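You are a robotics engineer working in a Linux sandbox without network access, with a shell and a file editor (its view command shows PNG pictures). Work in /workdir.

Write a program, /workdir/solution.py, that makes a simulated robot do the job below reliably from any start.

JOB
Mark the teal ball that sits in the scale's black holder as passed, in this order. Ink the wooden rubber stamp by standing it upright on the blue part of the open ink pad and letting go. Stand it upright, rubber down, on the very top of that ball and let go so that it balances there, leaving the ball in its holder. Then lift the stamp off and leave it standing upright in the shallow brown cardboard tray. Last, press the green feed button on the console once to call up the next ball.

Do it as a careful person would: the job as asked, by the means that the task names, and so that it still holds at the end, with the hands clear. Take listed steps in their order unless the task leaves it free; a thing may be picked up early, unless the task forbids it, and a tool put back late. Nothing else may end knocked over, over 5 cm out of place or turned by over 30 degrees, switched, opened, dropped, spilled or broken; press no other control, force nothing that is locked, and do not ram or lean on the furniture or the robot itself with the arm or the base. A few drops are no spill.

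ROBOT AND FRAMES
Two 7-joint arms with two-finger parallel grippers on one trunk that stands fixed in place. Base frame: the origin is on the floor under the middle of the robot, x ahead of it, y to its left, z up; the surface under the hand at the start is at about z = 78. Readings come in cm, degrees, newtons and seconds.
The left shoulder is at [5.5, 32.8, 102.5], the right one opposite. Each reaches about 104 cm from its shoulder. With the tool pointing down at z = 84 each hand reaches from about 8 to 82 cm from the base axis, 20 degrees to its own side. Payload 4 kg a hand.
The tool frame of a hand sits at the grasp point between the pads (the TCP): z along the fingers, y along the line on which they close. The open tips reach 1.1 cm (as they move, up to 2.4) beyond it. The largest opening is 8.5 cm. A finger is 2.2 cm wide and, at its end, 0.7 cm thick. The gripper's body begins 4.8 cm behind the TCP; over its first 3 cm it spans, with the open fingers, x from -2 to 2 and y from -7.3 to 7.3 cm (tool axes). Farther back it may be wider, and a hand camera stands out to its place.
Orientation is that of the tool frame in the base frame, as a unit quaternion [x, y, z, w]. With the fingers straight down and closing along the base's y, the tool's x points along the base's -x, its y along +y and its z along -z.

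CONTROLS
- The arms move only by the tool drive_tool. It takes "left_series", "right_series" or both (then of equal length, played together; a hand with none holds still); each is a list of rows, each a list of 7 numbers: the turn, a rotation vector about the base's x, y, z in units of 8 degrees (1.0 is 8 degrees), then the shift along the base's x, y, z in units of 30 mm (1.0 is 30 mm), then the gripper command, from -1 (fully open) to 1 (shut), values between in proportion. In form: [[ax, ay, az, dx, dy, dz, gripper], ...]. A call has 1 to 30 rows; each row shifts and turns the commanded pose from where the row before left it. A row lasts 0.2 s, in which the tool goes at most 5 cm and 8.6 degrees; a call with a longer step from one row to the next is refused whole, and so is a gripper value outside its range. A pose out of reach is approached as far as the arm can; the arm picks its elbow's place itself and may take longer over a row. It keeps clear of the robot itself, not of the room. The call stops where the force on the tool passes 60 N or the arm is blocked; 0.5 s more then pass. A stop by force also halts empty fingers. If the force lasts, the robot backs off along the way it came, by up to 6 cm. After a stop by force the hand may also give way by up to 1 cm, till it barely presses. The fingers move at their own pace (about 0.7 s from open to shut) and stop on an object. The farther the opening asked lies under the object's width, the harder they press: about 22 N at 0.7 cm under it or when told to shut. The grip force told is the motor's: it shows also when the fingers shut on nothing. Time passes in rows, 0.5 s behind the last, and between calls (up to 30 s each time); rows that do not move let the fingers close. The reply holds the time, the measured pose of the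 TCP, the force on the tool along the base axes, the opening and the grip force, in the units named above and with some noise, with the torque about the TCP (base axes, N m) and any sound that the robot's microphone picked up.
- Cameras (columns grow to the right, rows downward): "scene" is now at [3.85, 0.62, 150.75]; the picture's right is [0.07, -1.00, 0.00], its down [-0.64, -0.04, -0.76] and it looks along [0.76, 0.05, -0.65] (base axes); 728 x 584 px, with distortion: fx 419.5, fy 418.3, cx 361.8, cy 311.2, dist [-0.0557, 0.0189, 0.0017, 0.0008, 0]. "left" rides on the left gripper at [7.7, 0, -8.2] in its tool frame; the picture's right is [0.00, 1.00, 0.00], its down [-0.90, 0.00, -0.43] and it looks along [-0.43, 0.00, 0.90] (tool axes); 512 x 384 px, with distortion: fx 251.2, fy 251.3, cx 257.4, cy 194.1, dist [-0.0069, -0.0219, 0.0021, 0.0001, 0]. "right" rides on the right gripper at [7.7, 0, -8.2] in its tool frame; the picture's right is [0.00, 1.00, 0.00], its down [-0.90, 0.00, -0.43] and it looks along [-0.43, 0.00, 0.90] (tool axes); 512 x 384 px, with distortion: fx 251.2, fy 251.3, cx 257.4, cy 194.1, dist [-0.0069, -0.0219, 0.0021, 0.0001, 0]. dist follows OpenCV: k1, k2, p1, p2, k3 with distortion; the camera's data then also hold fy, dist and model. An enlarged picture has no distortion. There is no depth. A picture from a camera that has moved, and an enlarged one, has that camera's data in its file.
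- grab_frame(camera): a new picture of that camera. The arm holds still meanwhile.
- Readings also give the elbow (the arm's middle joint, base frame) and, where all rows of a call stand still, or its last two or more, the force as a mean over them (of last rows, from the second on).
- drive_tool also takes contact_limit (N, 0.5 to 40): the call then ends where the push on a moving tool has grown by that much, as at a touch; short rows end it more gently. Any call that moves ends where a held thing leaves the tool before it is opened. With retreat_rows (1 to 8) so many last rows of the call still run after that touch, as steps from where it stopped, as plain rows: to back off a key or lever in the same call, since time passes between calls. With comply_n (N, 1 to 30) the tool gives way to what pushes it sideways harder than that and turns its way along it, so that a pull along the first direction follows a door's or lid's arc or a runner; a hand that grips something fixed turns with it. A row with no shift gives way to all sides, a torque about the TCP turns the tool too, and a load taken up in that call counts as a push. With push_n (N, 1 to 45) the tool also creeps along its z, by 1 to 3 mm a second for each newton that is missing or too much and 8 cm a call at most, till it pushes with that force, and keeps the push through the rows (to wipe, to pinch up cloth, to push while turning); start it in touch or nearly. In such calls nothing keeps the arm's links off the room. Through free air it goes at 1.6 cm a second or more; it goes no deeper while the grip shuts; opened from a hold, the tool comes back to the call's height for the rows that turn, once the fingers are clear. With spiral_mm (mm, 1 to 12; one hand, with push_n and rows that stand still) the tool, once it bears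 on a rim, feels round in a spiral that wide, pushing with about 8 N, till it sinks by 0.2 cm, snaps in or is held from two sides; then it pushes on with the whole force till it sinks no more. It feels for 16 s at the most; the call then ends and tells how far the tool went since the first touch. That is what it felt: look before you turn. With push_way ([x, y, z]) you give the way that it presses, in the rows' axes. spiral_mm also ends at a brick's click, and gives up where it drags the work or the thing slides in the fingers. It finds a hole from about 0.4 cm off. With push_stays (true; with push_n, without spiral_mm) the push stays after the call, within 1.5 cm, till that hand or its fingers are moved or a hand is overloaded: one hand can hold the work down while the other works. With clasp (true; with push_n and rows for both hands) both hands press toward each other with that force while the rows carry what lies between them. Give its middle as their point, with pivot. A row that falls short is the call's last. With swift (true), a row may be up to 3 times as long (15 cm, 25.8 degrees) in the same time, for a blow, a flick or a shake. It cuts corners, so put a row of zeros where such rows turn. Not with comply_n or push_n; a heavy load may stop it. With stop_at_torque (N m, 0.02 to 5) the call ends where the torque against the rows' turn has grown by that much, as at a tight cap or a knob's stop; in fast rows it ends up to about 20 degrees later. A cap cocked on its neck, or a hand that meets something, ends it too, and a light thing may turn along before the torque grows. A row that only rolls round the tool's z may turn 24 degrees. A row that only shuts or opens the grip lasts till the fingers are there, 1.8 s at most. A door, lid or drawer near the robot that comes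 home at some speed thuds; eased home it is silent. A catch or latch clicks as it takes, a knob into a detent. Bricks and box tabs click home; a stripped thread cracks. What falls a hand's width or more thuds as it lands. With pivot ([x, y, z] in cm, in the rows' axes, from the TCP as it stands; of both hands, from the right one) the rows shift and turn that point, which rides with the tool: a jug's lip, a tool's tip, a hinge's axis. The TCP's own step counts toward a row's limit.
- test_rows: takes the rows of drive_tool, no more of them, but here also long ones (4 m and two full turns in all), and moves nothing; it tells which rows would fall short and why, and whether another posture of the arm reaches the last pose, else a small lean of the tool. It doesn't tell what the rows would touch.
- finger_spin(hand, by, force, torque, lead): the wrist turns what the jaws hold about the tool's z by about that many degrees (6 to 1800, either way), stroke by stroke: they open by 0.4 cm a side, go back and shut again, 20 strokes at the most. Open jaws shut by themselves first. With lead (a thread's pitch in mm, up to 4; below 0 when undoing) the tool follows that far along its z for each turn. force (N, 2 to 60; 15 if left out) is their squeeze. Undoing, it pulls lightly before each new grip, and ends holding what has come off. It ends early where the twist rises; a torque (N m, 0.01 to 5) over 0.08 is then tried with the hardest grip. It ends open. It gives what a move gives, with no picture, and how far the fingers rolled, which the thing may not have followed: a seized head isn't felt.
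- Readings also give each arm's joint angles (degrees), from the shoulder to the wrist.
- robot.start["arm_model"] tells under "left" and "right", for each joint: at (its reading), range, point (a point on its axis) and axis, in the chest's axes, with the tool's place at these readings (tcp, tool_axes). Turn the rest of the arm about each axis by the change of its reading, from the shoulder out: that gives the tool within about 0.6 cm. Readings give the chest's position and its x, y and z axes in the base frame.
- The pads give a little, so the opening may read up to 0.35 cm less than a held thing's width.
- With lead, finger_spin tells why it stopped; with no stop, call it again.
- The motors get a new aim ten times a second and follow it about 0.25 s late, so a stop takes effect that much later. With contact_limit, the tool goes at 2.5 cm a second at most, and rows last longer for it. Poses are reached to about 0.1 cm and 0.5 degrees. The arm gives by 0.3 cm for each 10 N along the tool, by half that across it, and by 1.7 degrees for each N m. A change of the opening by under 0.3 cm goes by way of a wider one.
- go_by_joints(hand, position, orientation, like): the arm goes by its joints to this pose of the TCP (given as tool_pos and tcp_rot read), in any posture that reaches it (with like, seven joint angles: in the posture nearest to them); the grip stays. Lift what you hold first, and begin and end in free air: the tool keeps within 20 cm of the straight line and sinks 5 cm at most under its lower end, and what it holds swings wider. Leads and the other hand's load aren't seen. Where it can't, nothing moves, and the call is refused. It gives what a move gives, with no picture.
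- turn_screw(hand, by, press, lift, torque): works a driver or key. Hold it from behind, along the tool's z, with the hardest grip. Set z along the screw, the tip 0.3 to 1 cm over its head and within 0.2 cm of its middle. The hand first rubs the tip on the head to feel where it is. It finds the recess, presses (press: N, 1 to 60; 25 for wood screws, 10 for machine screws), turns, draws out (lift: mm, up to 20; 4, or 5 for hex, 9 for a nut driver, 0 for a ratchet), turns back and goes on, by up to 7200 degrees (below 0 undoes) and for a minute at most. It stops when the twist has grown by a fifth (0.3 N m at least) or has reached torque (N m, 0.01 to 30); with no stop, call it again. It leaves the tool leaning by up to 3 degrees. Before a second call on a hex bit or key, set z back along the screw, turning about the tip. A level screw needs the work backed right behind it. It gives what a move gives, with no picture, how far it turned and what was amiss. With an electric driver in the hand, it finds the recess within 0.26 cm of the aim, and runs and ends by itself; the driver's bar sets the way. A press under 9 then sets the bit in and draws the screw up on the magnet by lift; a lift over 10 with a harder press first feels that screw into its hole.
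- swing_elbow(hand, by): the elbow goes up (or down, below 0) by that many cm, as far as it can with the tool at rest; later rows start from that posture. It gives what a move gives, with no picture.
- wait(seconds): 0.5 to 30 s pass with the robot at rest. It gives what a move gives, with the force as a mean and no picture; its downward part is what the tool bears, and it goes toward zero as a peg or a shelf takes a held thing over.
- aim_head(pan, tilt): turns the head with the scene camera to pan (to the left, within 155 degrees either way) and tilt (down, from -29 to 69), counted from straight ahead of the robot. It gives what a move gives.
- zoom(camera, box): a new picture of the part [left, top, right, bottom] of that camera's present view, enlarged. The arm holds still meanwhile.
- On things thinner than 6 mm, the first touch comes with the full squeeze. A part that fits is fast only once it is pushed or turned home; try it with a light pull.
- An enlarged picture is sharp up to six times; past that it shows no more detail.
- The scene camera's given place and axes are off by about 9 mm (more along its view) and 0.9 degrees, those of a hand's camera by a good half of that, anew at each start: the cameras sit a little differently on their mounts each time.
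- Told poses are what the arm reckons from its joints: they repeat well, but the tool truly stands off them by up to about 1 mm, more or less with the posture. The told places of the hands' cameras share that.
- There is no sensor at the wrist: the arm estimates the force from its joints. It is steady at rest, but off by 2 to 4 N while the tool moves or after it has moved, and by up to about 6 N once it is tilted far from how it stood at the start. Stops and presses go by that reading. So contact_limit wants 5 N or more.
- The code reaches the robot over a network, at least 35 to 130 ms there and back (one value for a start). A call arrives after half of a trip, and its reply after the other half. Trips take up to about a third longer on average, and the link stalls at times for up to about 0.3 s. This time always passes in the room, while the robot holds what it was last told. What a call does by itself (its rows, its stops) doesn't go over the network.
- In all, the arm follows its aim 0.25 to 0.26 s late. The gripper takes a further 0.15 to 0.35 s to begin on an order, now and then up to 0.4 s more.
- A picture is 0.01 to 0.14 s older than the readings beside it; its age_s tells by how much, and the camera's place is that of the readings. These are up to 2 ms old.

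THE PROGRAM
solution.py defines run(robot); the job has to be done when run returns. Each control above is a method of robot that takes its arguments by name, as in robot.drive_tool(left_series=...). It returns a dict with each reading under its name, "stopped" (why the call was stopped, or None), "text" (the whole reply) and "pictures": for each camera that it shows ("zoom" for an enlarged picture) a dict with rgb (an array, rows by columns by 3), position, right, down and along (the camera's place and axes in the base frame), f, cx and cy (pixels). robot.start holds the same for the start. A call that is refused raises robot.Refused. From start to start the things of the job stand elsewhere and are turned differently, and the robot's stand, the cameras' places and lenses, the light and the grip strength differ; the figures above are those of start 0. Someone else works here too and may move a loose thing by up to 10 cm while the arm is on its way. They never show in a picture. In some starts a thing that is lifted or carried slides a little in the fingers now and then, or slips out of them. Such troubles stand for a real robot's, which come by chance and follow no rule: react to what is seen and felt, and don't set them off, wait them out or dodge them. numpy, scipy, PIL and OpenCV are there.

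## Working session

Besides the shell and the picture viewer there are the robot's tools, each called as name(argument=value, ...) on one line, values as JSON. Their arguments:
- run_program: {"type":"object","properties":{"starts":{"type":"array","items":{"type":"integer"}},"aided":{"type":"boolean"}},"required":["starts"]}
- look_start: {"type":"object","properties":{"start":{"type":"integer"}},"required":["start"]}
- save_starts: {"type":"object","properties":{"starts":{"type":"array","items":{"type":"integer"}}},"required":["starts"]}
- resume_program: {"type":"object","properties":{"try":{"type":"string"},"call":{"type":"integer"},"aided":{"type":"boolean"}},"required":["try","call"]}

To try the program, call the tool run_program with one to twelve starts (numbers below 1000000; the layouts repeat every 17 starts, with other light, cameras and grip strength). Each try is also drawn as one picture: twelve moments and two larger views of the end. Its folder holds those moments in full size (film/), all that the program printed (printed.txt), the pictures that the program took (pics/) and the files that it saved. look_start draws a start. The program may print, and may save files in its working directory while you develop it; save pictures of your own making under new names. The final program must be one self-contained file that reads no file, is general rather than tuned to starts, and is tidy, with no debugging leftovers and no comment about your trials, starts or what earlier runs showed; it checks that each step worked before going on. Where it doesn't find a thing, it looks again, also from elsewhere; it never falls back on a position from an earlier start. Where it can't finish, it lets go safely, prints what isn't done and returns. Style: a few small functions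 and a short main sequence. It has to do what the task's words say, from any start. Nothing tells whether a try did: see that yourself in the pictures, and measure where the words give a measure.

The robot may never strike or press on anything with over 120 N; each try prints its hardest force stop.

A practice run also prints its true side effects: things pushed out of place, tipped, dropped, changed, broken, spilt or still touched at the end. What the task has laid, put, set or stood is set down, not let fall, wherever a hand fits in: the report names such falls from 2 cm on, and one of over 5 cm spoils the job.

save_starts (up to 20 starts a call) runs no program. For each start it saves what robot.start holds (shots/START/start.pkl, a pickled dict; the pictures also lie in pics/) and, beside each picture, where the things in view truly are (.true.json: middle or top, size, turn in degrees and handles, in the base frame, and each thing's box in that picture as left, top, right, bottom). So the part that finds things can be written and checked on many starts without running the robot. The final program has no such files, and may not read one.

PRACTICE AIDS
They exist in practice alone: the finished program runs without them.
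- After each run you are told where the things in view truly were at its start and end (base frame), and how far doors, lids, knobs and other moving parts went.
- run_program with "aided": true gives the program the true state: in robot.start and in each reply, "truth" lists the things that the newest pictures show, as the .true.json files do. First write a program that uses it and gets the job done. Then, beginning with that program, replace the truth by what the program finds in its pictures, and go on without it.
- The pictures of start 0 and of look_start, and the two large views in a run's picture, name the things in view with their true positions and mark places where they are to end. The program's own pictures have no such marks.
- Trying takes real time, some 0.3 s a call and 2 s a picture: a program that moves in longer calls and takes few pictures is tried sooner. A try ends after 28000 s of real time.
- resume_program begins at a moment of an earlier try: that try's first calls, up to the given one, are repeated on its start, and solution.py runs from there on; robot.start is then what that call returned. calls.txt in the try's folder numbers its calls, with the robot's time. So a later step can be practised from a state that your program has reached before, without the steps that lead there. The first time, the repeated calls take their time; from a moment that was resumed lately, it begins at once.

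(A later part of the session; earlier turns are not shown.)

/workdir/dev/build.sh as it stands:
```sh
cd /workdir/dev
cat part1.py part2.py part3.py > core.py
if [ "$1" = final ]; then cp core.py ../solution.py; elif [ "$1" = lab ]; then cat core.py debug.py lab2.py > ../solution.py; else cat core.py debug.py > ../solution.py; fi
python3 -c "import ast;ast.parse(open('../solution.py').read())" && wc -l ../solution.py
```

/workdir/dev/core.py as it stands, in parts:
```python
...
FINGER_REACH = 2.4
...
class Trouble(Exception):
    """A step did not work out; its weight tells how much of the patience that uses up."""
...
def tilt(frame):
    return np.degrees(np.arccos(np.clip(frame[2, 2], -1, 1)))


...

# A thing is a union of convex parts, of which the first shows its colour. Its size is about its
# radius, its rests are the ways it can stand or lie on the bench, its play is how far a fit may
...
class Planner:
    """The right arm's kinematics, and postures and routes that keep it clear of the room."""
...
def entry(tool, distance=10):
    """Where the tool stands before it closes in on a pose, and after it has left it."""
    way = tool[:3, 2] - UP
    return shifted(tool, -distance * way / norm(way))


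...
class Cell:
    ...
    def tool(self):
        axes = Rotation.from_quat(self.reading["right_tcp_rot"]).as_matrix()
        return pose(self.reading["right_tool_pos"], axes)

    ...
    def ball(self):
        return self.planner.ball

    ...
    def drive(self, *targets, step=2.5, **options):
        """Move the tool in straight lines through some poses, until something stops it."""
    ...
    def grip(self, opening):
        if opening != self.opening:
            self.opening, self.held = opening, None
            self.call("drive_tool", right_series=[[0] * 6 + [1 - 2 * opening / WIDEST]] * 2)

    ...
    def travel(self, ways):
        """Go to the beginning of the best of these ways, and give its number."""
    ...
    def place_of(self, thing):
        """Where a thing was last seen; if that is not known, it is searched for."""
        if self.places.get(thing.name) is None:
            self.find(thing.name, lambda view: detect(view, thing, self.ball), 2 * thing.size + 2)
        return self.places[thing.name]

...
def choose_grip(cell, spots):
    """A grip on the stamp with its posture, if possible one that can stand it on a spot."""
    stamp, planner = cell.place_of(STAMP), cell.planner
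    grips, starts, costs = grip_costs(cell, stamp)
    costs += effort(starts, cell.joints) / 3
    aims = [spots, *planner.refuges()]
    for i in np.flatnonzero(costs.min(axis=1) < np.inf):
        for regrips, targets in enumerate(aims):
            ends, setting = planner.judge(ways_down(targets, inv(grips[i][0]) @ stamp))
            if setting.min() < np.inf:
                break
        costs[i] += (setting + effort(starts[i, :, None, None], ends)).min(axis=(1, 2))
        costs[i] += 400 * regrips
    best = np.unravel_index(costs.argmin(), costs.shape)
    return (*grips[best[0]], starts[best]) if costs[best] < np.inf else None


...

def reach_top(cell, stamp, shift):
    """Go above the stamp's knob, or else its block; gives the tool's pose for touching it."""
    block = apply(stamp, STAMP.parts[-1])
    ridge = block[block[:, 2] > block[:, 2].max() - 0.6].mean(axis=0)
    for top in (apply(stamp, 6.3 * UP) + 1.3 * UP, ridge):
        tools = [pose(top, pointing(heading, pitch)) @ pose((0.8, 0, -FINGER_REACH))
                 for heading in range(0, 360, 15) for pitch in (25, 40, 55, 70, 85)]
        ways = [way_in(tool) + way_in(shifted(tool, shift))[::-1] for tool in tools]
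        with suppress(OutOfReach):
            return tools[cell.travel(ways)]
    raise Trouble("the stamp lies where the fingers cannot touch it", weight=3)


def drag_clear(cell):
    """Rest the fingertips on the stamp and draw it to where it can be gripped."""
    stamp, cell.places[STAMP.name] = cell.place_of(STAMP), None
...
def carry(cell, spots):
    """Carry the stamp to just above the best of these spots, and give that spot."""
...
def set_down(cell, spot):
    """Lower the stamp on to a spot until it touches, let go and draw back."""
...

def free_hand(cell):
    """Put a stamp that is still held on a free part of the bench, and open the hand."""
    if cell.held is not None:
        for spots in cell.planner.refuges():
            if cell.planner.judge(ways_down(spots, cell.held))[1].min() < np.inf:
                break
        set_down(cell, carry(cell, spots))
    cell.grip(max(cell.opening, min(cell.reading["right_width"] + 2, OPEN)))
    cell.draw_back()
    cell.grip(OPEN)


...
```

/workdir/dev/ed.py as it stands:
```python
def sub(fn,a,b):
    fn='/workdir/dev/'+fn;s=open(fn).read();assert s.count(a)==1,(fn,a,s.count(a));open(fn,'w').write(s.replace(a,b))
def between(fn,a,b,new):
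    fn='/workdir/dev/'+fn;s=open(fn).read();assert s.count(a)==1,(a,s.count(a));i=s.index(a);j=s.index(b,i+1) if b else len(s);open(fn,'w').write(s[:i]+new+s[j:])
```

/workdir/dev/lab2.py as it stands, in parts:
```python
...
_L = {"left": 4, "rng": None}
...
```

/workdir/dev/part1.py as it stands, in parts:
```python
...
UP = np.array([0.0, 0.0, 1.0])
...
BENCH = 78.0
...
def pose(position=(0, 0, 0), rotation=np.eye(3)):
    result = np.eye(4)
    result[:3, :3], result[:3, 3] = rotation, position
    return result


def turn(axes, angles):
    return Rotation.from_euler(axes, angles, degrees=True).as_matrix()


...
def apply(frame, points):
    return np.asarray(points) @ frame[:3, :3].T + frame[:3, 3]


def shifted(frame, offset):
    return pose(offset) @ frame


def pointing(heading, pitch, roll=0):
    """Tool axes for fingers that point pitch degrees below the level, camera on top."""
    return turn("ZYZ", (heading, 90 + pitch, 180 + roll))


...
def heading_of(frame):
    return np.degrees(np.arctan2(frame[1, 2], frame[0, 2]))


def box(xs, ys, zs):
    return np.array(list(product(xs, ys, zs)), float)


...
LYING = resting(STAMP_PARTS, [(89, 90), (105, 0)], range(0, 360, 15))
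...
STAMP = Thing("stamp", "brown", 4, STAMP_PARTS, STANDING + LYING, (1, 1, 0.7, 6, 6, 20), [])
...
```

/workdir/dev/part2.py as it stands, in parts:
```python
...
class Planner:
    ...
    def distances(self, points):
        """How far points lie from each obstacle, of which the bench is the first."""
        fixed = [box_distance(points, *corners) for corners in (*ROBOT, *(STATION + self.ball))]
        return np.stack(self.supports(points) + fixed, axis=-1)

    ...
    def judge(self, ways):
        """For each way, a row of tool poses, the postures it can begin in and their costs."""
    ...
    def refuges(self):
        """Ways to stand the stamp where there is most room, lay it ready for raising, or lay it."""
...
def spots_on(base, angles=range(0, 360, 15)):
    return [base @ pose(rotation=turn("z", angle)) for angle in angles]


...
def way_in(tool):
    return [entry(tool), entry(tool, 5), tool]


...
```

```bash
cd /workdir; cat runs/028_start21/printed.txt; grep -n "drag_clear\|no grip\|grip heading" runs/028_start21/log.txt | cut -c1-110; n=$(grep -n "drag_clear" runs/028_start21/log.txt | sed -n 2p | cut -d: -f1); sed -n "$((n-3)),$((n+9))p" runs/028_start21/log.txt | sed -e 's/  */ /g; s/\[ /[/g' | cut -c1-150; grep "detect tray" runs/028_start21/log.txt | tail -1
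```

```text
TEST release at [-20.  35.   0.]
ink_stamp: the stamp slipped (test)
TEST release at [-12.  13.   0.]
mark_ball: the stamp slipped (test)
TEST release at [-12.  54.   0.]
ink_stamp: the stamp slipped (test)
ink_stamp: the fingers did not get round the stamp
ink_stamp: the arm cannot get there
ink_stamp: the stamp slipped out of the fingers
ink_stamp: the arm cannot get there
TEST release at [-21.  53.   0.]
mark_ball: the stamp slipped (test)
cpu 130
36:    31 grip heading -55 pitch 60 x_z 0.50 in stamp [0.  0.  5.7] 5.4 cpu 4.5
62:    47 grip heading -27 pitch 14 x_z 0.87 in stamp [ 0.  -0.   5.7] 5.4 cpu 7.3
90:    67 grip heading -36 pitch 27 x_z 0.89 in stamp [0.  0.  5.7] 5.4 cpu 1.3
117:    85 grip heading -15 pitch 27 x_z 0.89 in stamp [0.  0.  5.7] 5.4 cpu 3.2
143:    103 no grip
144:  >> 103 drag_clear
157:    115 no grip
158:  >> 115 drag_clear
180:    132 no grip
181:  >> 132 drag_clear
196:    145 no grip
197:  >> 145 drag_clear
218:    161 no grip
219:  >> 161 drag_clear
234:    171 no grip
235:  >> 171 drag_clear
248:    181 no grip
249:  >> 181 drag_clear
260:    191 grip heading -10 pitch 45 x_z 0.70 in stamp [-0.01  1.12  5.18] 4.8 cpu 4.0
288:    208 grip heading -178 pitch 89 x_z 0.02 in stamp [0.02 1.02 3.2 ] 3.6 cpu 9.4
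321:    231 grip heading -15 pitch 56 x_z -0.56 in stamp [-0.    1.21  7.15] 4.8 cpu 0.5
355:    257 grip heading -11 pitch 27 x_z 0.89 in stamp [0.  0.  5.7] 5.4 cpu 1.1
384:    277 grip heading 6 pitch 45 x_z 0.71 in stamp [0.  0.  5.7] 5.4 cpu 7.3
413:    298 grip heading -19 pitch 27 x_z 0.89 in stamp [0.  0.  5.7] 5.4 cpu 1.0
439:    316 grip heading -31 pitch 26 x_z 0.90 in stamp [0.  0.  5.7] 5.4 cpu 0.2
114 go_by 204.6 [45.02 26.17 105.64] [58 49 -33 46 -121 -83 101] gap 9.2@6 F [0.7, 0.0, -0.7] w 5.45 like 3 
 115 detect stamp 0.89 at [59.83 27.19 78.99] d tilt 90.6 err [0.28 -0.05 -0.55] yaw 80/80.0 tilt 89 cpu 2.9
 115 no grip
 >> 115 drag_clear
116 go_by 210.0 [60.31 26.11 92.02] [52 65 -30 48 -99 -68 86] gap 9.7@3 F [0.7, -0.1, -0.1] w 5.45 like 0 
117 drive 211.6 [60.33 26.1 92.02] [52 65 -30 48 -99 -68 86] gap 9.7@3 F [0.5, -0.1, -0.4] w 1.52 
118 drive 215.7 [64.26 26.08 84.51] [52 73 -28 42 -96 -63 85] gap 3.0@14 F [-1.9, -1.7, 2.8] w 1.56 15 
119 drive 217.4 [64.25 26.11 84.5 ] [52 74 -28 41 -96 -64 86] gap 3.1@14 F [-0.8, -1.7, 0.8] w 1.52 6 stopped in row 6 (right hand): the force on the 
120 drive 221.6 [64.05 18.06 84.31] [44 64 -26 66 -91 -57 71] gap 3.2@14 F [-1.7, -0.8, 1.2] w 1.52 20 
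121 drive 223.3 [59.74 18.11 93.35] [45 54 -30 70 -97 -63 76] gap 11.1@3 F [0.4, 0.4, 0.1] w 1.52 
122 drive 224.9 [59.75 18.11 93.35] [45 54 -30 70 -97 -63 76] gap 11.1@3 F [0.2, 0.4, 0.0] w 5.4 
 123 detect stamp 0.42 at [55.61 16.61 76.84] d tilt 4.6 err [-7.36 -9.8 1.03] yaw 1/80.0 tilt 89 cpu 1.1
 123 detect stamp 0.47 at [58.44 20.97 81.24] d tilt 42.5 err [-5.85 -7.88 4.47] yaw -124/80.0 tilt 89 cpu 1.0
    25 detect tray 0.92 at [46.15 29.02 78.38] d  tilt 0.0 err [0.05 0.02] yaw -0/-90.0 cpu 0.5
```

```bash
cd /workdir/dev; cat > /tmp/e1.py <<'E'
import sys; sys.path.insert(0,'/workdir/dev')
from ed import *
between('part2.py','    def refuges(self):','def spots_on(','''    def refuges(self, stamp):
        """Ways to put the stamp where there is most room: standing, ready for raising, as it is."""
        def placed(rest, angles):
            sides = [pose(rotation=turn("z", angle)) @ rest for angle in angles]
            return [shifted(side, (point - apply(side, 3 * UP)) * (1, 1, 0)) for side in sides]

        points = box(range(-27, -16, 2), range(4, 31, 2), (0,)) + (*self.ball[:2], BENCH)
        point = points[self.distances(points)[:, 1:].min(axis=1).argmax()]
        lying = [side for rest in LYING for side in spots_on(*placed(rest, [0]), (0, 180))]
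        raising = [pose(apply(side, 6.5 * UP) + UP, pointing(heading_of(side) + 180, 58, 180))
                   for side in lying]
        costs = self.judge([way_in(tool) for tool in raising])[1].min(axis=1)
        ready = [lying[i] for i in np.flatnonzero(costs <= costs.min() + 60)]
        return spots_on(pose(point)), ready, placed(landed(STAMP.parts, stamp), range(0, 360, 15))


''')
E
cat ed.py; grep -n "def resting" -A5 part1.py
```

```text
def sub(fn,a,b):
    fn='/workdir/dev/'+fn;s=open(fn).read();assert s.count(a)==1,(fn,a,s.count(a));open(fn,'w').write(s.replace(a,b))
def between(fn,a,b,new):
    fn='/workdir/dev/'+fn;s=open(fn).read();assert s.count(a)==1,(a,s.count(a));i=s.index(a);j=s.index(b,i+1) if b else len(s);open(fn,'w').write(s[:i]+new+s[j:])
148:def resting(parts, attitudes, headings):
149-    """Poses in which a body touches the bench, from pairs of tilt and roll."""
150-    turns = [turn("ZYZ", (heading, *attitude)) for attitude in attitudes for heading in headings]
151-    return [pose((BENCH + 0.2 - (np.vstack(parts) @ axes[2]).min()) * UP, axes) for axes in turns]
152-
153-
```

```bash
cd /workdir/dev; cat > /tmp/e1.py <<'E'
import sys; sys.path.insert(0,'/workdir/dev')
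from ed import *
between('part1.py','def resting(','# A thing is a union','''def landed(parts, axes):
    """The pose in which a body with these axes touches the bench."""
    return pose((BENCH + 0.2 - (np.vstack(parts) @ axes[2]).min()) * UP, axes)


def resting(parts, attitudes, headings):
    """Poses of a body on the bench, from pairs of tilt and roll."""
    return [landed(parts, turn("ZYZ", (heading, *attitude)))
            for attitude in attitudes for heading in headings]


''')
between('part2.py','    def refuges(self):','def spots_on(','''    def refuges(self, stamp):
        """Ways to put the stamp where there is most room: upright, ready for raising, as it is."""
        points = box(range(-27, -16, 2), range(4, 31, 2), (0,)) + (*self.ball[:2], BENCH)
        point = points[self.distances(points)[:, 1:].min(axis=1).argmax()]

        def placed(rest):
            return shifted(rest, (point - apply(rest, 3 * UP)) * (1, 1, 0))

        lying = [side for rest in LYING for side in spots_on(placed(rest), (0, 180))]
        raising = [pose(apply(side, 6.5 * UP) + UP, pointing(heading_of(side) + 180, 58, 180))
                   for side in lying]
        costs = self.judge([way_in(tool) for tool in raising])[1].min(axis=1)
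        ready = [lying[i] for i in np.flatnonzero(costs <= costs.min() + 60)]
        as_it_is = [placed(landed(STAMP.parts, turn("z", angle) @ stamp[:3, :3]))
                    for angle in range(0, 360, 15)]
        return spots_on(pose(point)), ready, as_it_is


''')
sub('part3.py','*planner.refuges()]','*planner.refuges(stamp)]')
between('part3.py','def free_hand(cell):','    cell.grip(max(cell.opening','''def put_aside(cell):
    """Put the held stamp on a free part of the bench, or else lower it where it is."""
    for spots in cell.planner.refuges(cell.tool @ cell.held):
        try:
            spot = carry(cell, spots)
        except OutOfReach:
            continue
        return set_down(cell, spot)
    cell.drive(shifted(cell.tool, (BENCH - cell.tool[2, 3]) * UP), step=0.3, contact_limit=6)
    cell.places[STAMP.name], cell.way_out = None, entry(cell.tool)


def free_hand(cell):
    """Put down a stamp that is still held, draw back and open the hand."""
    if cell.held is not None:
        put_aside(cell)
''')
between('part3.py','def reach_top(','    raise Trouble("the stamp lies where the fingers cannot touch','''def reach_top(cell, stamp, shift):
    """Go above the stamp's knob, or else its block; gives the tool's pose for touching it.

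    The fingers draw it best when they straddle it one behind the other.
    """
    block = apply(stamp, STAMP.parts[-1])
    ridge = block[block[:, 2] > block[:, 2].max() - 0.6].mean(axis=0)
    for top, in_line in product((apply(stamp, 6.3 * UP) + 1.3 * UP, ridge), (0.85, 0)):
        tools = [pose(top, pointing(heading, pitch)) @ pose((0.8, 0, -FINGER_REACH))
                 for heading in range(0, 360, 15) for pitch in (25, 40, 55, 70, 85)]
        tools = [tool for tool in tools if abs(tool[:3, 1] @ shift) >= in_line * norm(shift)]
        ways = [way_in(tool) + way_in(shifted(tool, shift))[::-1] for tool in tools]
        with suppress(OutOfReach):
            return tools[cell.travel(ways)]
''')
E
python3 /tmp/e1.py; sh build.sh; awk 'length>100' core.py; grep -n "refuges" *.py | grep -v "^core\|^part"; cat ../runs/028_start17/calls.txt | sed -n 105,112p; sed -n 139,144p ../runs/028_start22/calls.txt
```

```text
1269 ../solution.py
t_chain.py:13:        for r,t in enumerate([spots,*c.planner.refuges()]):
t_mk.py:6:    for r,t in enumerate([spots,*c.planner.refuges()]):
t_ref.py:3:    c=Fake(n);st,ly=c.planner.refuges();out=''
105 195.8 s drive_tool
106 197.4 s wait
107 198.7 s drive_tool
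108 198.8 s grab_frame
109 201.3 s grab_frame
110 208.6 s go_by_joints
111 208.7 s zoom
112 213.9 s go_by_joints
139 293.6 s zoom
140 295.8 s drive_tool
141 297.2 s drive_tool
142 298.2 s drive_tool
143 298.3 s zoom
```

resume_program(try="028_start17", call=107, aided=true)

```text
start 17: the program ran to its end; ended at 366 s after 107 calls; force stops 0; side effects: none; picture: runs/029_start17/film.png
truly, at the start (base frame, cm): rubber stamp middle [50.4, -8.3, 81.7], turned 115.0 degrees; ink pad top [57.1, 4.2, 79.4], turned 13.0 degrees; soccer ball middle [79.8, -16.9, 113.0], turned -90.0 degrees; box lid top [52.9, 34.0, 78.4], turned -90.0 degrees; feed button middle [75.8, 18.5, 83.9], slid to -0.0 (shut 0.0, open 0.4); index card middle [53.0, -48.0, 78.1], turned -87.0 degrees; box lid middle [52.9, 34.0, 80.0], turned -90.0 degrees; index card middle [53.0, -65.0, 78.1], turned -92.0 degrees; lid middle [76.0, -80.0, 99.0], turned -90.0 degrees
truly, at the end (base frame, cm): rubber stamp middle [52.5, 34.3, 82.1], turned 120.0 degrees; ink pad top [57.0, 4.1, 79.4], turned 13.0 degrees; soccer ball middle [79.8, -16.9, 113.0], turned -90.0 degrees; box lid top [53.0, 33.9, 78.4], turned -90.0 degrees; feed button middle [75.8, 18.5, 83.9], slid to -0.0 (shut 0.0, open 0.4); reset button middle [75.8, 13.8, 83.9], slid to -0.0 (shut 0.0, open 0.4); tare button middle [75.8, 9.1, 83.9], slid to -0.0 (shut 0.0, open 0.4); main switch middle [76.6, 25.5, 84.5], turned to 90.0 degrees (shut 0.0, open 90.0); calibrate button middle [75.8, 4.4, 83.9], slid to -0.0 (shut 0.0, open 0.4); emergency stop middle [82.9, 0.5, 85.9], slid to 0.0 (shut 0.0, open 0.8); air valve lever middle [79.1, 37.0, 84.0], turned to 90.0 degrees (shut 0.0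, open 90.0); ink pad middle [56.2, 7.6, 78.8], turned 13.0 degrees; box lid middle [53.0, 33.9, 80.0], turned -90.0 degrees; ball stand middle [100.0, 22.0, 79.4], turned -90.0 degrees; test weight middle [86.9, 45.5, 80.9], turned -90.0 degrees; test weight middle [94.9, 45.5, 80.4], turned -90.0 degrees
truly, parts that move: feed button slides from 0 (shut) to 4 (open) mm: -0 at the start, -0 to 4 on the way, -0 at the end; scale ball holder slides from -1 (shut) to 4 (open) mm: 0.6 at the start, 0.6 to 0.7 on the way, 0.6 at the end; calibrate button slides from 0 (shut) to 4 (open) mm: -0 at the start, -0 to -0 on the way, -0 at the end; emergency stop slides from 0 (shut) to 8 (open) mm: 0 at the start, 0 to 0 on the way, 0 at the end; tare button slides from 0 (shut) to 4 (open) mm: -0 at the start, -0 to -0 on the way, -0 at the end; reset button slides from 0 (shut) to 4 (open) mm: -0 at the start, -0 to -0 on the way, -0 at the end; main switch turns from 0 (shut) to 90 (open) degrees: 90 at the start, 90 to 90 on the way, 90 at the end; air valve lever turns from 0 (shut) to 90 (open) degrees: 90 at the start, 90 to 90 on the way, 90 at the end

cpu 21
```

resume_program(try="028_start22", call=131, aided=true)

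```text
start 22: the program ran to its end; ended at 475 s after 113 calls; force stops 0; side effects: none; picture: runs/030_start22/film.png
truly, at the start (base frame, cm): rubber stamp middle [44.1, -14.8, 81.7], turned 93.0 degrees; ink pad top [49.8, 4.9, 79.4], turned -92.0 degrees; soccer ball middle [74.8, -21.9, 113.0], turned -90.0 degrees; box lid top [48.1, 26.3, 78.4], turned 172.0 degrees; feed button middle [70.8, 13.5, 83.9], slid to -0.0 (shut 0.0, open 0.4); scale ball holder middle [74.9, -21.9, 100.5], slid to 0.06 (shut -0.1, open 0.4); box lid middle [48.1, 26.3, 80.0], turned 172.0 degrees; calibrate button middle [70.8, -0.6, 83.9], slid to -0.0 (shut 0.0, open 0.4); emergency stop middle [77.9, -4.5, 85.9], slid to 0.0 (shut 0.0, open 0.8); ink pad middle [53.4, 4.8, 78.8], turned -92.0 degrees
truly, at the end (base frame, cm): rubber stamp middle [47.9, 26.6, 82.1], turned 142.0 degrees; ink pad top [49.8, 4.9, 79.4], turned -92.0 degrees; soccer ball middle [74.8, -21.9, 113.0], turned -90.0 degrees; box lid top [48.1, 26.4, 78.4], turned 172.0 degrees; feed button middle [70.8, 13.5, 83.9], slid to -0.0 (shut 0.0, open 0.4); reset button middle [70.8, 8.8, 83.9], slid to -0.0 (shut 0.0, open 0.4); main switch middle [71.6, 20.5, 84.5], turned to 90.0 degrees (shut 0.0, open 90.0); tare button middle [70.8, 4.1, 83.9], slid to -0.0 (shut 0.0, open 0.4); calibrate button middle [70.8, -0.6, 83.9], slid to -0.0 (shut 0.0, open 0.4); emergency stop middle [77.9, -4.5, 85.9], slid to 0.0 (shut 0.0, open 0.8); air valve lever middle [74.1, 32.0, 84.0], turned to 90.0 degrees (shut 0.0, open 90.0); ink pad middle [53.4, 4.7, 78.8], turned -92.0 degrees; box lid middle [48.1, 26.4, 80.0], turned 172.0 degrees; ball stand middle [95.0, 17.0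, 79.4], turned -90.0 degrees; scale ball holder middle [74.9, -21.9, 100.5], slid to 0.06 (shut -0.1, open 0.4); test weight middle [86.0, 37.5, 80.9], turned -90.0 degrees
truly, parts that move: feed button slides from 0 (shut) to 4 (open) mm: -0 at the start, -0 to 4 on the way, -0 at the end; scale ball holder slides from -1 (shut) to 4 (open) mm: 0.6 at the start, 0.6 to 0.7 on the way, 0.6 at the end; calibrate button slides from 0 (shut) to 4 (open) mm: -0 at the start, -0 to -0 on the way, -0 at the end; emergency stop slides from 0 (shut) to 8 (open) mm: 0 at the start, 0 to 0 on the way, 0 at the end; tare button slides from 0 (shut) to 4 (open) mm: -0 at the start, -0 to -0 on the way, -0 at the end; reset button slides from 0 (shut) to 4 (open) mm: -0 at the start, -0 to -0 on the way, -0 at the end; main switch turns from 0 (shut) to 90 (open) degrees: 90 at the start, 90 to 90 on the way, 90 at the end; air valve lever turns from 0 (shut) to 90 (open) degrees: 90 at the start, 90 to 90 on the way, 90 at the end

cpu 37
```

```bash
cd /workdir; for r in 029_start17 030_start22; do echo == $r; grep ">>\|grip\|^[a-z]" runs/$r/log.txt | sed -e 's/  */ /g' | cut -c1-110 | tr '\n' ';'; echo; done
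```

```text
== 029_start17
 >> 0 free_hand; >> 1 get_ready; >> 3 free_hand; >> 3 calibrate; >> 17 free_hand; >> 17 ink_stamp; >> 27 pick_up; 30 grip heading 7 pitch 21 x_z 0.94 in stamp [0. 0. 5.7] 5.4 cpu 5.3; >> 40 carry; >> 44 set_down; >> 52 free_hand; >> 52 mark_ball; >> 52 pick_up; 52 grip heading -50 pitch 26 x_z 0.90 in stamp [0. 0. 5.7] 5.4 cpu 1.2; >> 60 carry; >> 63 set_down; >> 70 free_hand; >> 70 stow_stamp; >> 70 pick_up; 70 grip heading -14 pitch 26 x_z 0.90 in stamp [0. 0. 5.7] 5.4 cpu 0.1; >> 78 carry; >> 82 set_down; >> 90 free_hand; >> 90 press_feed; >> 105 free_hand;
== 030_start22
 >> 0 free_hand; >> 1 get_ready; >> 3 free_hand; >> 3 calibrate; >> 18 free_hand; >> 18 ink_stamp; >> 26 pick_up; 33 grip heading 91 pitch 87 x_z 0.06 in stamp [0.49 0.72 6.91] 4.8 cpu 18.3; >> 44 carry; >> 50 set_down; >> 58 free_hand; >> 58 mark_ball; >> 58 pick_up; 58 grip heading -5 pitch 27 x_z 0.89 in stamp [0. 0. 5.7] 5.4 cpu 1.9; >> 66 carry; >> 69 set_down; >> 76 free_hand; >> 76 stow_stamp; >> 76 pick_up; 76 grip heading -30 pitch 27 x_z 0.89 in stamp [ 0. -0. 5.7] 5.4 cpu 0.2; >> 84 carry; >> 88 set_down; >> 96 free_hand; >> 96 press_feed; >> 111 free_hand;
```

```bash
cd /workdir/dev; cat > lab4.py <<'E'


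# ---- FORCED RECOVERY PATHS (dev build only)
PATIENCE = 30
_F = {"dragged": -1, "aside": 0}
_choose2 = choose_grip
def choose_grip(cell, spots):
    stamp = cell.place_of(STAMP)
    if tilt(stamp) > 45 and _F["dragged"] != _L["left"]:
        _F["dragged"] = _L["left"]; print("TEST forced drag"); return None
    return _choose2(cell, spots)
_pick2, _refuges = pick_up, Planner.refuges
def pick_up(cell, spots):
    lying = tilt(cell.place_of(STAMP)) > 45
    _pick2(cell, spots)
    if lying and _F["aside"] < 2 and tilt(cell.tool @ cell.held) > 45:
        _F["aside"] += 1
        keep = _F["aside"]
        Planner.refuges = lambda self, stamp: _refuges(self, stamp)[1 + keep:]
        print("TEST put aside", "as it is" if keep == 1 else "in place")
        try: free_hand(cell)
        finally: Planner.refuges = _refuges
        raise Trouble("put aside (test)")
E
sed -i 's/elif \[ "$1" = lab \]/elif [ "$1" = lab4 ]; then cat core.py debug.py lab2.py lab4.py > ..\/solution.py; elif [ "$1" = lab ]/' build.sh; sh build.sh lab4
```

```text
1316 ../solution.py
```

run_program(starts=[17,22,3,9], aided=true)

```text
start 17: the program ran to its end; ended at 354 s after 195 calls; force stops 0; side effects: none; picture: runs/031_start17/film.png
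truly, at the start (base frame, cm): rubber stamp middle [50.4, -8.3, 81.7], turned 115.0 degrees; ink pad top [57.1, 4.2, 79.4], turned 13.0 degrees; soccer ball middle [79.8, -16.9, 113.0], turned -90.0 degrees; box lid top [52.9, 34.0, 78.4], turned -90.0 degrees; feed button middle [75.8, 18.5, 83.9], slid to -0.0 (shut 0.0, open 0.4); index card middle [53.0, -48.0, 78.1], turned -87.0 degrees; box lid middle [52.9, 34.0, 80.0], turned -90.0 degrees; index card middle [53.0, -65.0, 78.1], turned -92.0 degrees; lid middle [76.0, -80.0, 99.0], turned -90.0 degrees
truly, at the end (base frame, cm): rubber stamp middle [52.8, 34.1, 82.1], turned 90.0 degrees; ink pad top [57.1, 4.2, 79.4], turned 13.0 degrees; soccer ball middle [79.8, -16.9, 113.0], turned -90.0 degrees; box lid top [52.9, 34.0, 78.4], turned -90.0 degrees; feed button middle [75.8, 18.5, 83.9], slid to -0.0 (shut 0.0, open 0.4); reset button middle [75.8, 13.8, 83.9], slid to -0.0 (shut 0.0, open 0.4); tare button middle [75.8, 9.1, 83.9], slid to -0.0 (shut 0.0, open 0.4); main switch middle [76.6, 25.5, 84.5], turned to 90.0 degrees (shut 0.0, open 90.0); calibrate button middle [75.8, 4.4, 83.9], slid to -0.0 (shut 0.0, open 0.4); emergency stop middle [82.9, 0.5, 85.9], slid to 0.0 (shut 0.0, open 0.8); air valve lever middle [79.1, 37.0, 84.0], turned to 90.0 degrees (shut 0.0, open 90.0); ink pad middle [56.3, 7.7, 78.8], turned 13.0 degrees; box lid middle [52.9, 34.0, 80.0], turned -90.0 degrees; ball stand middle [100.0, 22.0, 79.4], turned -90.0 degrees; test weight middle [86.9, 45.5, 80.9], turned -90.0 degrees; test weight middle [94.9, 45.5, 80.4], turned -90.0 degrees
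truly, parts that move: feed button slides from 0 (shut) to 4 (open) mm: -0 at the start, -0 to 4 on the way, -0 at the end; scale ball holder slides from -1 (shut) to 4 (open) mm: 0.6 at the start, 0.6 to 0.7 on the way, 0.6 at the end; calibrate button slides from 0 (shut) to 4 (open) mm: -0 at the start, -0 to -0 on the way, -0 at the end; emergency stop slides from 0 (shut) to 8 (open) mm: 0 at the start, 0 to 0 on the way, 0 at the end; tare button slides from 0 (shut) to 4 (open) mm: -0 at the start, -0 to -0 on the way, -0 at the end; reset button slides from 0 (shut) to 4 (open) mm: -0 at the start, -0 to -0 on the way, -0 at the end; main switch turns from 0 (shut) to 90 (open) degrees: 90 at the start, 90 to 90 on the way, 90 at the end; air valve lever turns from 0 (shut) to 90 (open) degrees: 90 at the start, 90 to 90 on the way, 90 at the end
TEST release at [-19.  44.   0.]
ink_stamp: the stamp slipped (test)
TEST release at [-10.  13.   0.]
ink_stamp: the stamp slipped (test)
TEST release at [-10.  13.   0.]
ink_stamp: the stamp slipped (test)
TEST release at [-30.  51.   0.]
ink_stamp: the stamp slipped (test)
cpu 78

start 22: the program ran to its end; ended at 778 s after 395 calls; force stops 0; side effects: none; picture: runs/031_start22/film.png
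truly, at the start (base frame, cm): rubber stamp middle [44.1, -14.8, 81.7], turned 93.0 degrees; ink pad top [49.8, 4.9, 79.4], turned -92.0 degrees; soccer ball middle [74.8, -21.9, 113.0], turned -90.0 degrees; box lid top [48.1, 26.3, 78.4], turned 172.0 degrees; feed button middle [70.8, 13.5, 83.9], slid to -0.0 (shut 0.0, open 0.4); scale ball holder middle [74.9, -21.9, 100.5], slid to 0.06 (shut -0.1, open 0.4); box lid middle [48.1, 26.3, 80.0], turned 172.0 degrees; calibrate button middle [70.8, -0.6, 83.9], slid to -0.0 (shut 0.0, open 0.4); emergency stop middle [77.9, -4.5, 85.9], slid to 0.0 (shut 0.0, open 0.8); ink pad middle [53.4, 4.8, 78.8], turned -92.0 degrees
truly, at the end (base frame, cm): rubber stamp middle [48.0, 26.2, 82.1], turned -24.0 degrees; ink pad top [50.1, 4.9, 79.4], turned -91.0 degrees; soccer ball middle [74.8, -21.9, 113.0], turned -90.0 degrees; box lid top [48.1, 26.3, 78.4], turned 172.0 degrees; feed button middle [70.8, 13.5, 83.9], slid to -0.0 (shut 0.0, open 0.4); reset button middle [70.8, 8.8, 83.9], slid to -0.0 (shut 0.0, open 0.4); tare button middle [70.8, 4.1, 83.9], slid to -0.0 (shut 0.0, open 0.4); main switch middle [71.6, 20.5, 84.5], turned to 90.0 degrees (shut 0.0, open 90.0); calibrate button middle [70.8, -0.6, 83.9], slid to -0.0 (shut 0.0, open 0.4); emergency stop middle [77.9, -4.5, 85.9], slid to 0.0 (shut 0.0, open 0.8); air valve lever middle [74.1, 32.0, 84.0], turned to 90.0 degrees (shut 0.0, open 90.0); ink pad middle [53.7, 4.8, 78.8], turned -91.0 degrees; box lid middle [48.1, 26.3, 80.0], turned 172.0 degrees; ball stand middle [95.0, 17.0, 79.4], turned -90.0 degrees; scale ball holder middle [74.9, -21.9, 100.5], slid to 0.06 (shut -0.1, open 0.4); test weight middle [86.0, 37.5, 80.9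], turned -90.0 degrees
truly, parts that move: feed button slides from 0 (shut) to 4 (open) mm: -0 at the start, -0 to 4 on the way, -0 at the end; scale ball holder slides from -1 (shut) to 4 (open) mm: 0.6 at the start, 0.6 to 0.7 on the way, 0.6 at the end; calibrate button slides from 0 (shut) to 4 (open) mm: -0 at the start, -0 to -0 on the way, -0 at the end; emergency stop slides from 0 (shut) to 8 (open) mm: 0 at the start, 0 to 0 on the way, 0 at the end; tare button slides from 0 (shut) to 4 (open) mm: -0 at the start, -0 to -0 on the way, -0 at the end; reset button slides from 0 (shut) to 4 (open) mm: -0 at the start, -0 to -0 on the way, -0 at the end; main switch turns from 0 (shut) to 90 (open) degrees: 90 at the start, 90 to 90 on the way, 90 at the end; air valve lever turns from 0 (shut) to 90 (open) degrees: 90 at the start, 90 to 90 on the way, 90 at the end
TEST release at [-18.  53.   0.]
ink_stamp: the stamp slipped (test)
TEST release at [-11.  35.   0.]
ink_stamp: the stamp slipped (test)
TEST forced drag
TEST put aside as it is
ink_stamp: put aside (test)
TEST put aside in place
ink_stamp: put aside (test)
TEST release at [-11.  30.   0.]
mark_ball: the stamp slipped (test)
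TEST forced drag
ink_stamp: the arm cannot get there
TEST release at [-13.  32.   0.]
mark_ball: the stamp slipped (test)
TEST forced drag
ink_stamp: the arm cannot get there
cpu 133

start 3: the program ran to its end; ended at 500 s after 262 calls; force stops 0; side effects: none; picture: runs/031_start3/film.png
truly, at the start (base frame, cm): rubber stamp middle [46.6, -24.5, 81.7], turned 81.0 degrees; ink pad top [48.9, -8.3, 79.4], turned -24.0 degrees; soccer ball middle [74.8, -26.9, 113.0], turned -90.0 degrees; box lid top [49.0, 33.7, 78.4], turned -102.0 degrees; feed button middle [70.8, 8.5, 83.9], slid to -0.0 (shut 0.0, open 0.4); scale ball holder middle [74.9, -26.9, 100.5], slid to 0.06 (shut -0.1, open 0.4); box lid middle [49.0, 33.7, 80.0], turned -102.0 degrees; ink pad middle [50.3, -5.0, 78.8], turned -24.0 degrees; calibrate button middle [70.8, -5.6, 83.9], slid to -0.0 (shut 0.0, open 0.4); emergency stop middle [77.9, -9.5, 85.9], slid to 0.0 (shut 0.0, open 0.8); tare button middle [70.8, -0.9, 83.9], slid to -0.0 (shut 0.0, open 0.4)
truly, at the end (base frame, cm): rubber stamp middle [49.2, 33.8, 82.1], turned 63.0 degrees; ink pad top [48.9, -8.3, 79.4], turned -23.0 degrees; soccer ball middle [74.8, -26.9, 113.0], turned -90.0 degrees; box lid top [49.0, 33.7, 78.4], turned -102.0 degrees; feed button middle [70.8, 8.5, 83.9], slid to -0.0 (shut 0.0, open 0.4); reset button middle [70.8, 3.8, 83.9], slid to -0.0 (shut 0.0, open 0.4); main switch middle [71.6, 15.5, 84.5], turned to 90.0 degrees (shut 0.0, open 90.0); tare button middle [70.8, -0.9, 83.9], slid to -0.0 (shut 0.0, open 0.4); calibrate button middle [70.8, -5.6, 83.9], slid to -0.0 (shut 0.0, open 0.4); emergency stop middle [77.9, -9.5, 85.9], slid to 0.0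 (shut 0.0, open 0.8); air valve lever middle [74.1, 27.0, 84.0], turned to 90.0 degrees (shut 0.0, open 90.0); ink pad middle [50.3, -5.0, 78.8], turned -23.0 degrees; ball stand middle [95.0, 12.0, 79.4], turned -90.0 degrees; test weight middle [86.0, 31.9, 80.9], turned -90.0 degrees; scale ball holder middle [74.9, -26.9, 100.5], slid to 0.06 (shut -0.1, open 0.4); box lid middle [49.0, 33.7, 80.0], turned -102.0 degrees
truly, parts that move: feed button slides from 0 (shut) to 4 (open) mm: -0 at the start, -0 to 4 on the way, -0 at the end; scale ball holder slides from -1 (shut) to 4 (open) mm: 0.6 at the start, 0.6 to 0.7 on the way, 0.6 at the end; calibrate button slides from 0 (shut) to 4 (open) mm: -0 at the start, -0 to -0 on the way, -0 at the end; emergency stop slides from 0 (shut) to 8 (open) mm: 0 at the start, 0 to 0 on the way, 0 at the end; tare button slides from 0 (shut) to 4 (open) mm: -0 at the start, -0 to -0 on the way, -0 at the end; reset button slides from 0 (shut) to 4 (open) mm: -0 at the start, -0 to -0 on the way, -0 at the end; main switch turns from 0 (shut) to 90 (open) degrees: 90 at the start, 90 to 90 on the way, 90 at the end; air valve lever turns from 0 (shut) to 90 (open) degrees: 90 at the start, 90 to 90 on the way, 90 at the end
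TEST release at [-26.  55.   0.]
ink_stamp: the stamp slipped (test)
TEST release at [-29.  52.   0.]
ink_stamp: the stamp slipped (test)
TEST forced drag
TEST put aside as it is
ink_stamp: put aside (test)
TEST put aside in place
ink_stamp: put aside (test)
ink_stamp: the arm cannot get there
TEST release at [-20.  50.   0.]
ink_stamp: the stamp slipped (test)
TEST release at [-10.  12.   0.]
ink_stamp: the stamp slipped (test)
cpu 104

start 9: the program ran to its end; ended at 498 s after 266 calls; force stops 0; side effects: none; picture: runs/031_start9/film.png
truly, at the start (base frame, cm): rubber stamp middle [34.8, -14.7, 81.7], turned -23.0 degrees; ink pad top [56.1, -12.4, 79.4], turned 20.0 degrees; soccer ball middle [69.8, -16.9, 113.0], turned -90.0 degrees; box lid top [47.5, 30.5, 78.4], turned -84.0 degrees; feed button middle [65.8, 18.5, 83.9], slid to -0.0 (shut 0.0, open 0.4); scale ball holder middle [69.9, -16.9, 100.5], slid to 0.06 (shut -0.1, open 0.4); box lid middle [47.5, 30.5, 80.0], turned -84.0 degrees; ink pad middle [54.9, -9.0, 78.8], turned 20.0 degrees; main switch middle [66.6, 25.5, 84.5], turned to 90.0 degrees (shut 0.0, open 90.0); air valve lever middle [69.1, 37.0, 84.0], turned to 90.0 degrees (shut 0.0, open 90.0); emergency stop middle [72.9, 0.5, 85.9], slid to 0.0 (shut 0.0, open 0.8); calibrate button middle [65.8, 4.4, 83.9], slid to -0.0 (shut 0.0, open 0.4); index card middle [43.0, -48.0, 78.1], turned -87.0 degrees
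truly, at the end (base frame, cm): rubber stamp middle [47.6, 30.5, 82.1], turned -84.0 degrees; ink pad top [56.3, -12.2, 79.4], turned 21.0 degrees; soccer ball middle [69.8, -16.9, 113.0], turned -90.0 degrees; box lid top [47.5, 30.6, 78.4], turned -84.0 degrees; feed button middle [65.8, 18.5, 83.9], slid to -0.0 (shut 0.0, open 0.4); reset button middle [65.8, 13.8, 83.9], slid to -0.0 (shut 0.0, open 0.4); main switch middle [66.6, 25.5, 84.5], turned to 90.0 degrees (shut 0.0, open 90.0); tare button middle [65.8, 9.1, 83.9], slid to -0.0 (shut 0.0, open 0.4); calibrate button middle [65.8, 4.4, 83.9], slid to -0.0 (shut 0.0, open 0.4); emergency stop middle [72.9, 0.5, 85.9], slid to 0.0 (shut 0.0, open 0.8); air valve lever middle [69.1, 37.0, 84.0], turned to 90.0 degrees (shut 0.0, open 90.0); box lid middle [47.5, 30.6, 80.0], turned -84.0 degrees; test weight middle [81.0, 33.8, 80.9], turned -90.0 degrees; ball stand middle [90.0, 22.0, 79.4], turned -90.0 degrees; ink pad middle [55.1, -8.8, 78.8], turned 21.0 degrees; pressure gauge middle [65.0, 45.2, 79.1], turned -90.0 degrees
truly, parts that move: feed button slides from 0 (shut) to 4 (open) mm: -0 at the start, -0 to 4 on the way, -0 at the end; scale ball holder slides from -1 (shut) to 4 (open) mm: 0.6 at the start, 0.6 to 0.7 on the way, 0.6 at the end; main switch turns from 0 (shut) to 90 (open) degrees: 90 at the start, 90 to 90 on the way, 90 at the end; air valve lever turns from 0 (shut) to 90 (open) degrees: 90 at the start, 90 to 90 on the way, 90 at the end; emergency stop slides from 0 (shut) to 8 (open) mm: 0 at the start, 0 to 0 on the way, 0 at the end; calibrate button slides from 0 (shut) to 4 (open) mm: -0 at the start, -0 to -0 on the way, -0 at the end; tare button slides from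 0 (shut) to 4 (open) mm: -0 at the start, -0 to -0 on the way, -0 at the end; reset button slides from 0 (shut) to 4 (open) mm: -0 at the start, -0 to -0 on the way, -0 at the end
TEST release at [-11.  31.   0.]
ink_stamp: the stamp slipped (test)
TEST release at [-19.  39.   0.]
ink_stamp: the stamp slipped (test)
TEST release at [-13.  50.   0.]
ink_stamp: the stamp slipped (test)
TEST forced drag
TEST put aside as it is
ink_stamp: put aside (test)
TEST put aside in place
ink_stamp: put aside (test)
TEST release at [-13.  41.   0.]
mark_ball: the stamp slipped (test)
cpu 104
```

```bash
cd /workdir/dev; python3 t_dragdir.py | sed 's/array//g' | grep "^031"; for r in 031_start22 031_start3; do for n in $(grep -n "cannot get there" ../runs/$r/log.txt | cut -d: -f1); do echo == $r; sed -n "$((n-9)),$((n+3))p" ../runs/$r/log.txt | sed -e 's/  */ /g; s/\[ /[/g' | cut -c1-130; done; done | head -48
```

```text
031_start22/lo z 83.56 shift [-0.6 -9.7  0. ] |y.s| 1.00 |y.ax| 0.00 pitch 55 [] (([63.8,  8.3, 81. ]), '-86/-85.0')
031_start22/lo z 83.57 shift [-1.7 -8.3  0. ] |y.s| 0.98 |y.ax| 0.01 pitch 70 (([63.8,  8.3, 81. ]), '-86/-85.0') (([64.9,  3.3, 81.2]), '-61/-62.0')
031_start22/lo z 83.43 shift [ -2.8 -10.4   0. ] |y.s| 0.97 |y.ax| 0.00 pitch 56 (([64.6, 12.6, 81.2]), '-121/-126.0') (([64.9, 10.2, 80.6]), '-64/-62.0')
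031_start22/lo z 83.54 shift [-1.7 -7.5  0. ] |y.s| 0.98 |y.ax| 0.00 pitch 70 (([64.9, 10.2, 80.6]), '-64/-62.0') (([65.1,  6.4, 81. ]), '-54/-56.0')
031_start22/lo z 83.49 shift [-1.2 -9.8  0. ] |y.s| 0.99 |y.ax| 0.01 pitch 55 [] (([65.1, 13.6, 80.8]), '-67/-65.0')
031_start22/lo z 83.42 shift [-1.5 -8.4  0. ] |y.s| 0.98 |y.ax| 0.00 pitch 55 (([65.1, 13.6, 80.8]), '-67/-65.0') (([65.3, 11.3, 80.7]), '-68/-67.0')
031_start3/log z 83.9 shift [-4.1  0.1  0. ] |y.s| 0.97 |y.ax| 0.96 pitch 71 (([44.9, 27. , 78.9]), '104/104.0') (([41. , 26.8, 78.9]), '104/104.0')
031_start9/log z 83.5 shift [-5.6 -9.1  0. ] |y.s| 0.47 |y.ax| 0.51 pitch 40 (([56.4, 33. , 79.3]), '-169/12.0') (([55.8, 31.1, 79.3]), '-165/15.0')
== 031_start22
 202 track stamp 0.91 at [64.86 6.23 81.43] d [-0.11 -0.09 0.01] tilt 109.7 err [-0.11 -0. -0.12] yaw -58/-56.0 tilt 107 cpu 0.1
203 drive 413.0 [59.88 12.43 84.49] [62 70 30 35 6 78 -77] gap 2.3@3 F [0.6, -0.6, 0.2] w 5.4 15 
 204 track stamp 0.92 at [64.89 6.19 81.24] d [0.08 -0.13 -0.4 ] tilt 107.8 err [-0.09 -0. -0.19] yaw -58/-56.0 tilt 107 cpu 0.1
205 drive 415.4 [60.91 11.91 80.79] [62 72 30 37 6 74 -78] gap 0.8@3 F [0.8, -0.2, 1.9] w 4.81 15 
206 drive 416.8 [60.92 11.83 80.83] [62 72 30 38 6 73 -78] gap 1.0@3 F [2.2, -0.7, 3.0] w 3.08 
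207 drive 417.8 [60.87 11.83 85.19] [61 69 30 37 6 77 -76] gap 3.4@3 F [1.0, 0.3, 0.3] w 3.08 
 208 held stamp 0.92 at [64.94 6.18 85.48] d [0.13 -0.11 -0.31] tilt 106.2 err [-0.11 -0.05 -0.15] yaw -60/-61.0 tilt 106 cpu 0.1
 208 swing stamp 0.92 at [64.94 6.18 85.48] d [0.13 -0.11 -0.31] tilt 106.2 err [-0.11 -0.05 -0.15] yaw -60/-61.0 tilt 106 cpu 0.4
 >> 208 carry
ink_stamp: the arm cannot get there
 >> 208 free_hand
 >> 208 carry
 >> 208 carry
== 031_start22
 301 track stamp 0.95 at [62.01 1.01 80.04] d [0.13 -0.12 -0.32] tilt 97.2 err [0.13 -0.03 -0.22] yaw 159/-20.0 tilt 96 cpu 0.1
302 drive 615.9 [61.81 5.2 84.26] [55 49 34 108 -137 31 131] gap 3.0@14 F [1.0, 0.0, 1.1] w 5.43 15 
 303 track stamp 0.97 at [61.99 1. 80.01] d [0.03 -0.04 -0.32] tilt 97.1 err [0.11 -0.03 -0.25] yaw 159/-20.0 tilt 96 cpu 0.1
304 drive 618.5 [63.01 6.14 80.75] [55 54 34 105 -141 33 132] gap 1.6@14 F [-2.7, -0.6, 1.9] w 4.85 15 
305 drive 620.6 [63.19 6.26 80.89] [55 55 34 105 -141 33 132] gap 1.3@14 F [1.3, -0.2, 3.6] w 3.0 
306 drive 621.6 [63.19 6.22 85.26] [54 48 32 104 -135 28 129] gap 2.3@14 F [0.8, -0.6, -0.2] w 3.0 
 307 held stamp 0.95 at [61.75 1.15 84.24] d [-0.2 0.11 -0.44] tilt 93.3 err [0.11 -0.05 -0.07] yaw 156/-25.0 tilt 96 cpu 0.1
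 307 swing stamp 0.96 at [61.74 1.15 84.23] d [-0.2 0.1 -0.45] tilt 93.2 err [0.11 -0.06 -0.07] yaw 156/-25.0 tilt 96 cpu 0.4
 >> 307 carry
ink_stamp: the arm cannot get there
 >> 307 free_hand
 >> 307 carry
 >> 307 carry
== 031_start3
 129 track stamp 0.94 at [48.73 -19.68 79.01] d [0.03 0.31 -0.45] tilt 89.3 err [0.02 0.23 -0.44] yaw -14/-14.0 tilt 89 cpu 0.1
130 drive 271.0 [47.72 -23.65 84.52] [23 30 25 112 -34 42 -80] gap 4.5@9 F [-2.7, 1.4, -1.6] w 5.4 15 
 131 track stamp 0.96 at [48.72 -19.7 79.17] d [0.06 0.27 -0.25] tilt 88.9 err [0.01 0.21 -0.26] yaw -14/-14.0 tilt 89 cpu 0.1
132 drive 273.4 [47.78 -23.24 80.68] [21 35 21 114 -38 37 -76] gap 3.0@0 F [-4.7, 0.4, -1.7] w 3.6 15 
133 drive 274.8 [47.77 -23.24 80.68] [21 35 21 114 -38 37 -76] gap 3.0@0 F [-4.6, 1.0, 0.4] w 1.52 
134 drive 275.8 [47.75 -23.26 85.21] [24 30 25 111 -33 43 -82] gap 4.9@9 F [-3.7, 1.1, -1.8] w 1.52 
 135 held stamp 0.99 at [48.67 -19.81 83.84] d [0.04 0.16 -0.1 ] tilt 88.2 err [0.07 0.1 -0.05] yaw -14/-14.0 tilt 89 cpu 0.1
 135 swing stamp 0.99 at [48.67 -19.81 83.84] d [0.04 0.16 -0.1 ] tilt 88.2 err [0.07 0.1 -0.05] yaw -14/-14.0 tilt 89 cpu 0.4
 >> 135 carry
ink_stamp: the arm cannot get there
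 >> 135 free_hand
 >> 135 carry
136 go_by 280.1 [51.14 -19.8 84.32] [29 28 20 119 -44 20 -70] gap 5.6@0 F [-3.3, 1.0, -0.5] w 1.52 like 1 
```

```bash
cd /workdir/dev; sh build.sh final; awk 'length>100' ../solution.py; python3 -m pyflakes ../solution.py 2>&1 | head; grep -n -i "truth\|debug\|TEST\|open(\|start [0-9]" ../solution.py; cp ../solution.py old/final_032.py
```

```text
1187 ../solution.py
python3.13: No module named pyflakes
588:        """Postures from start to goal that stay clear, if any; a load goes the shortest way."""
```

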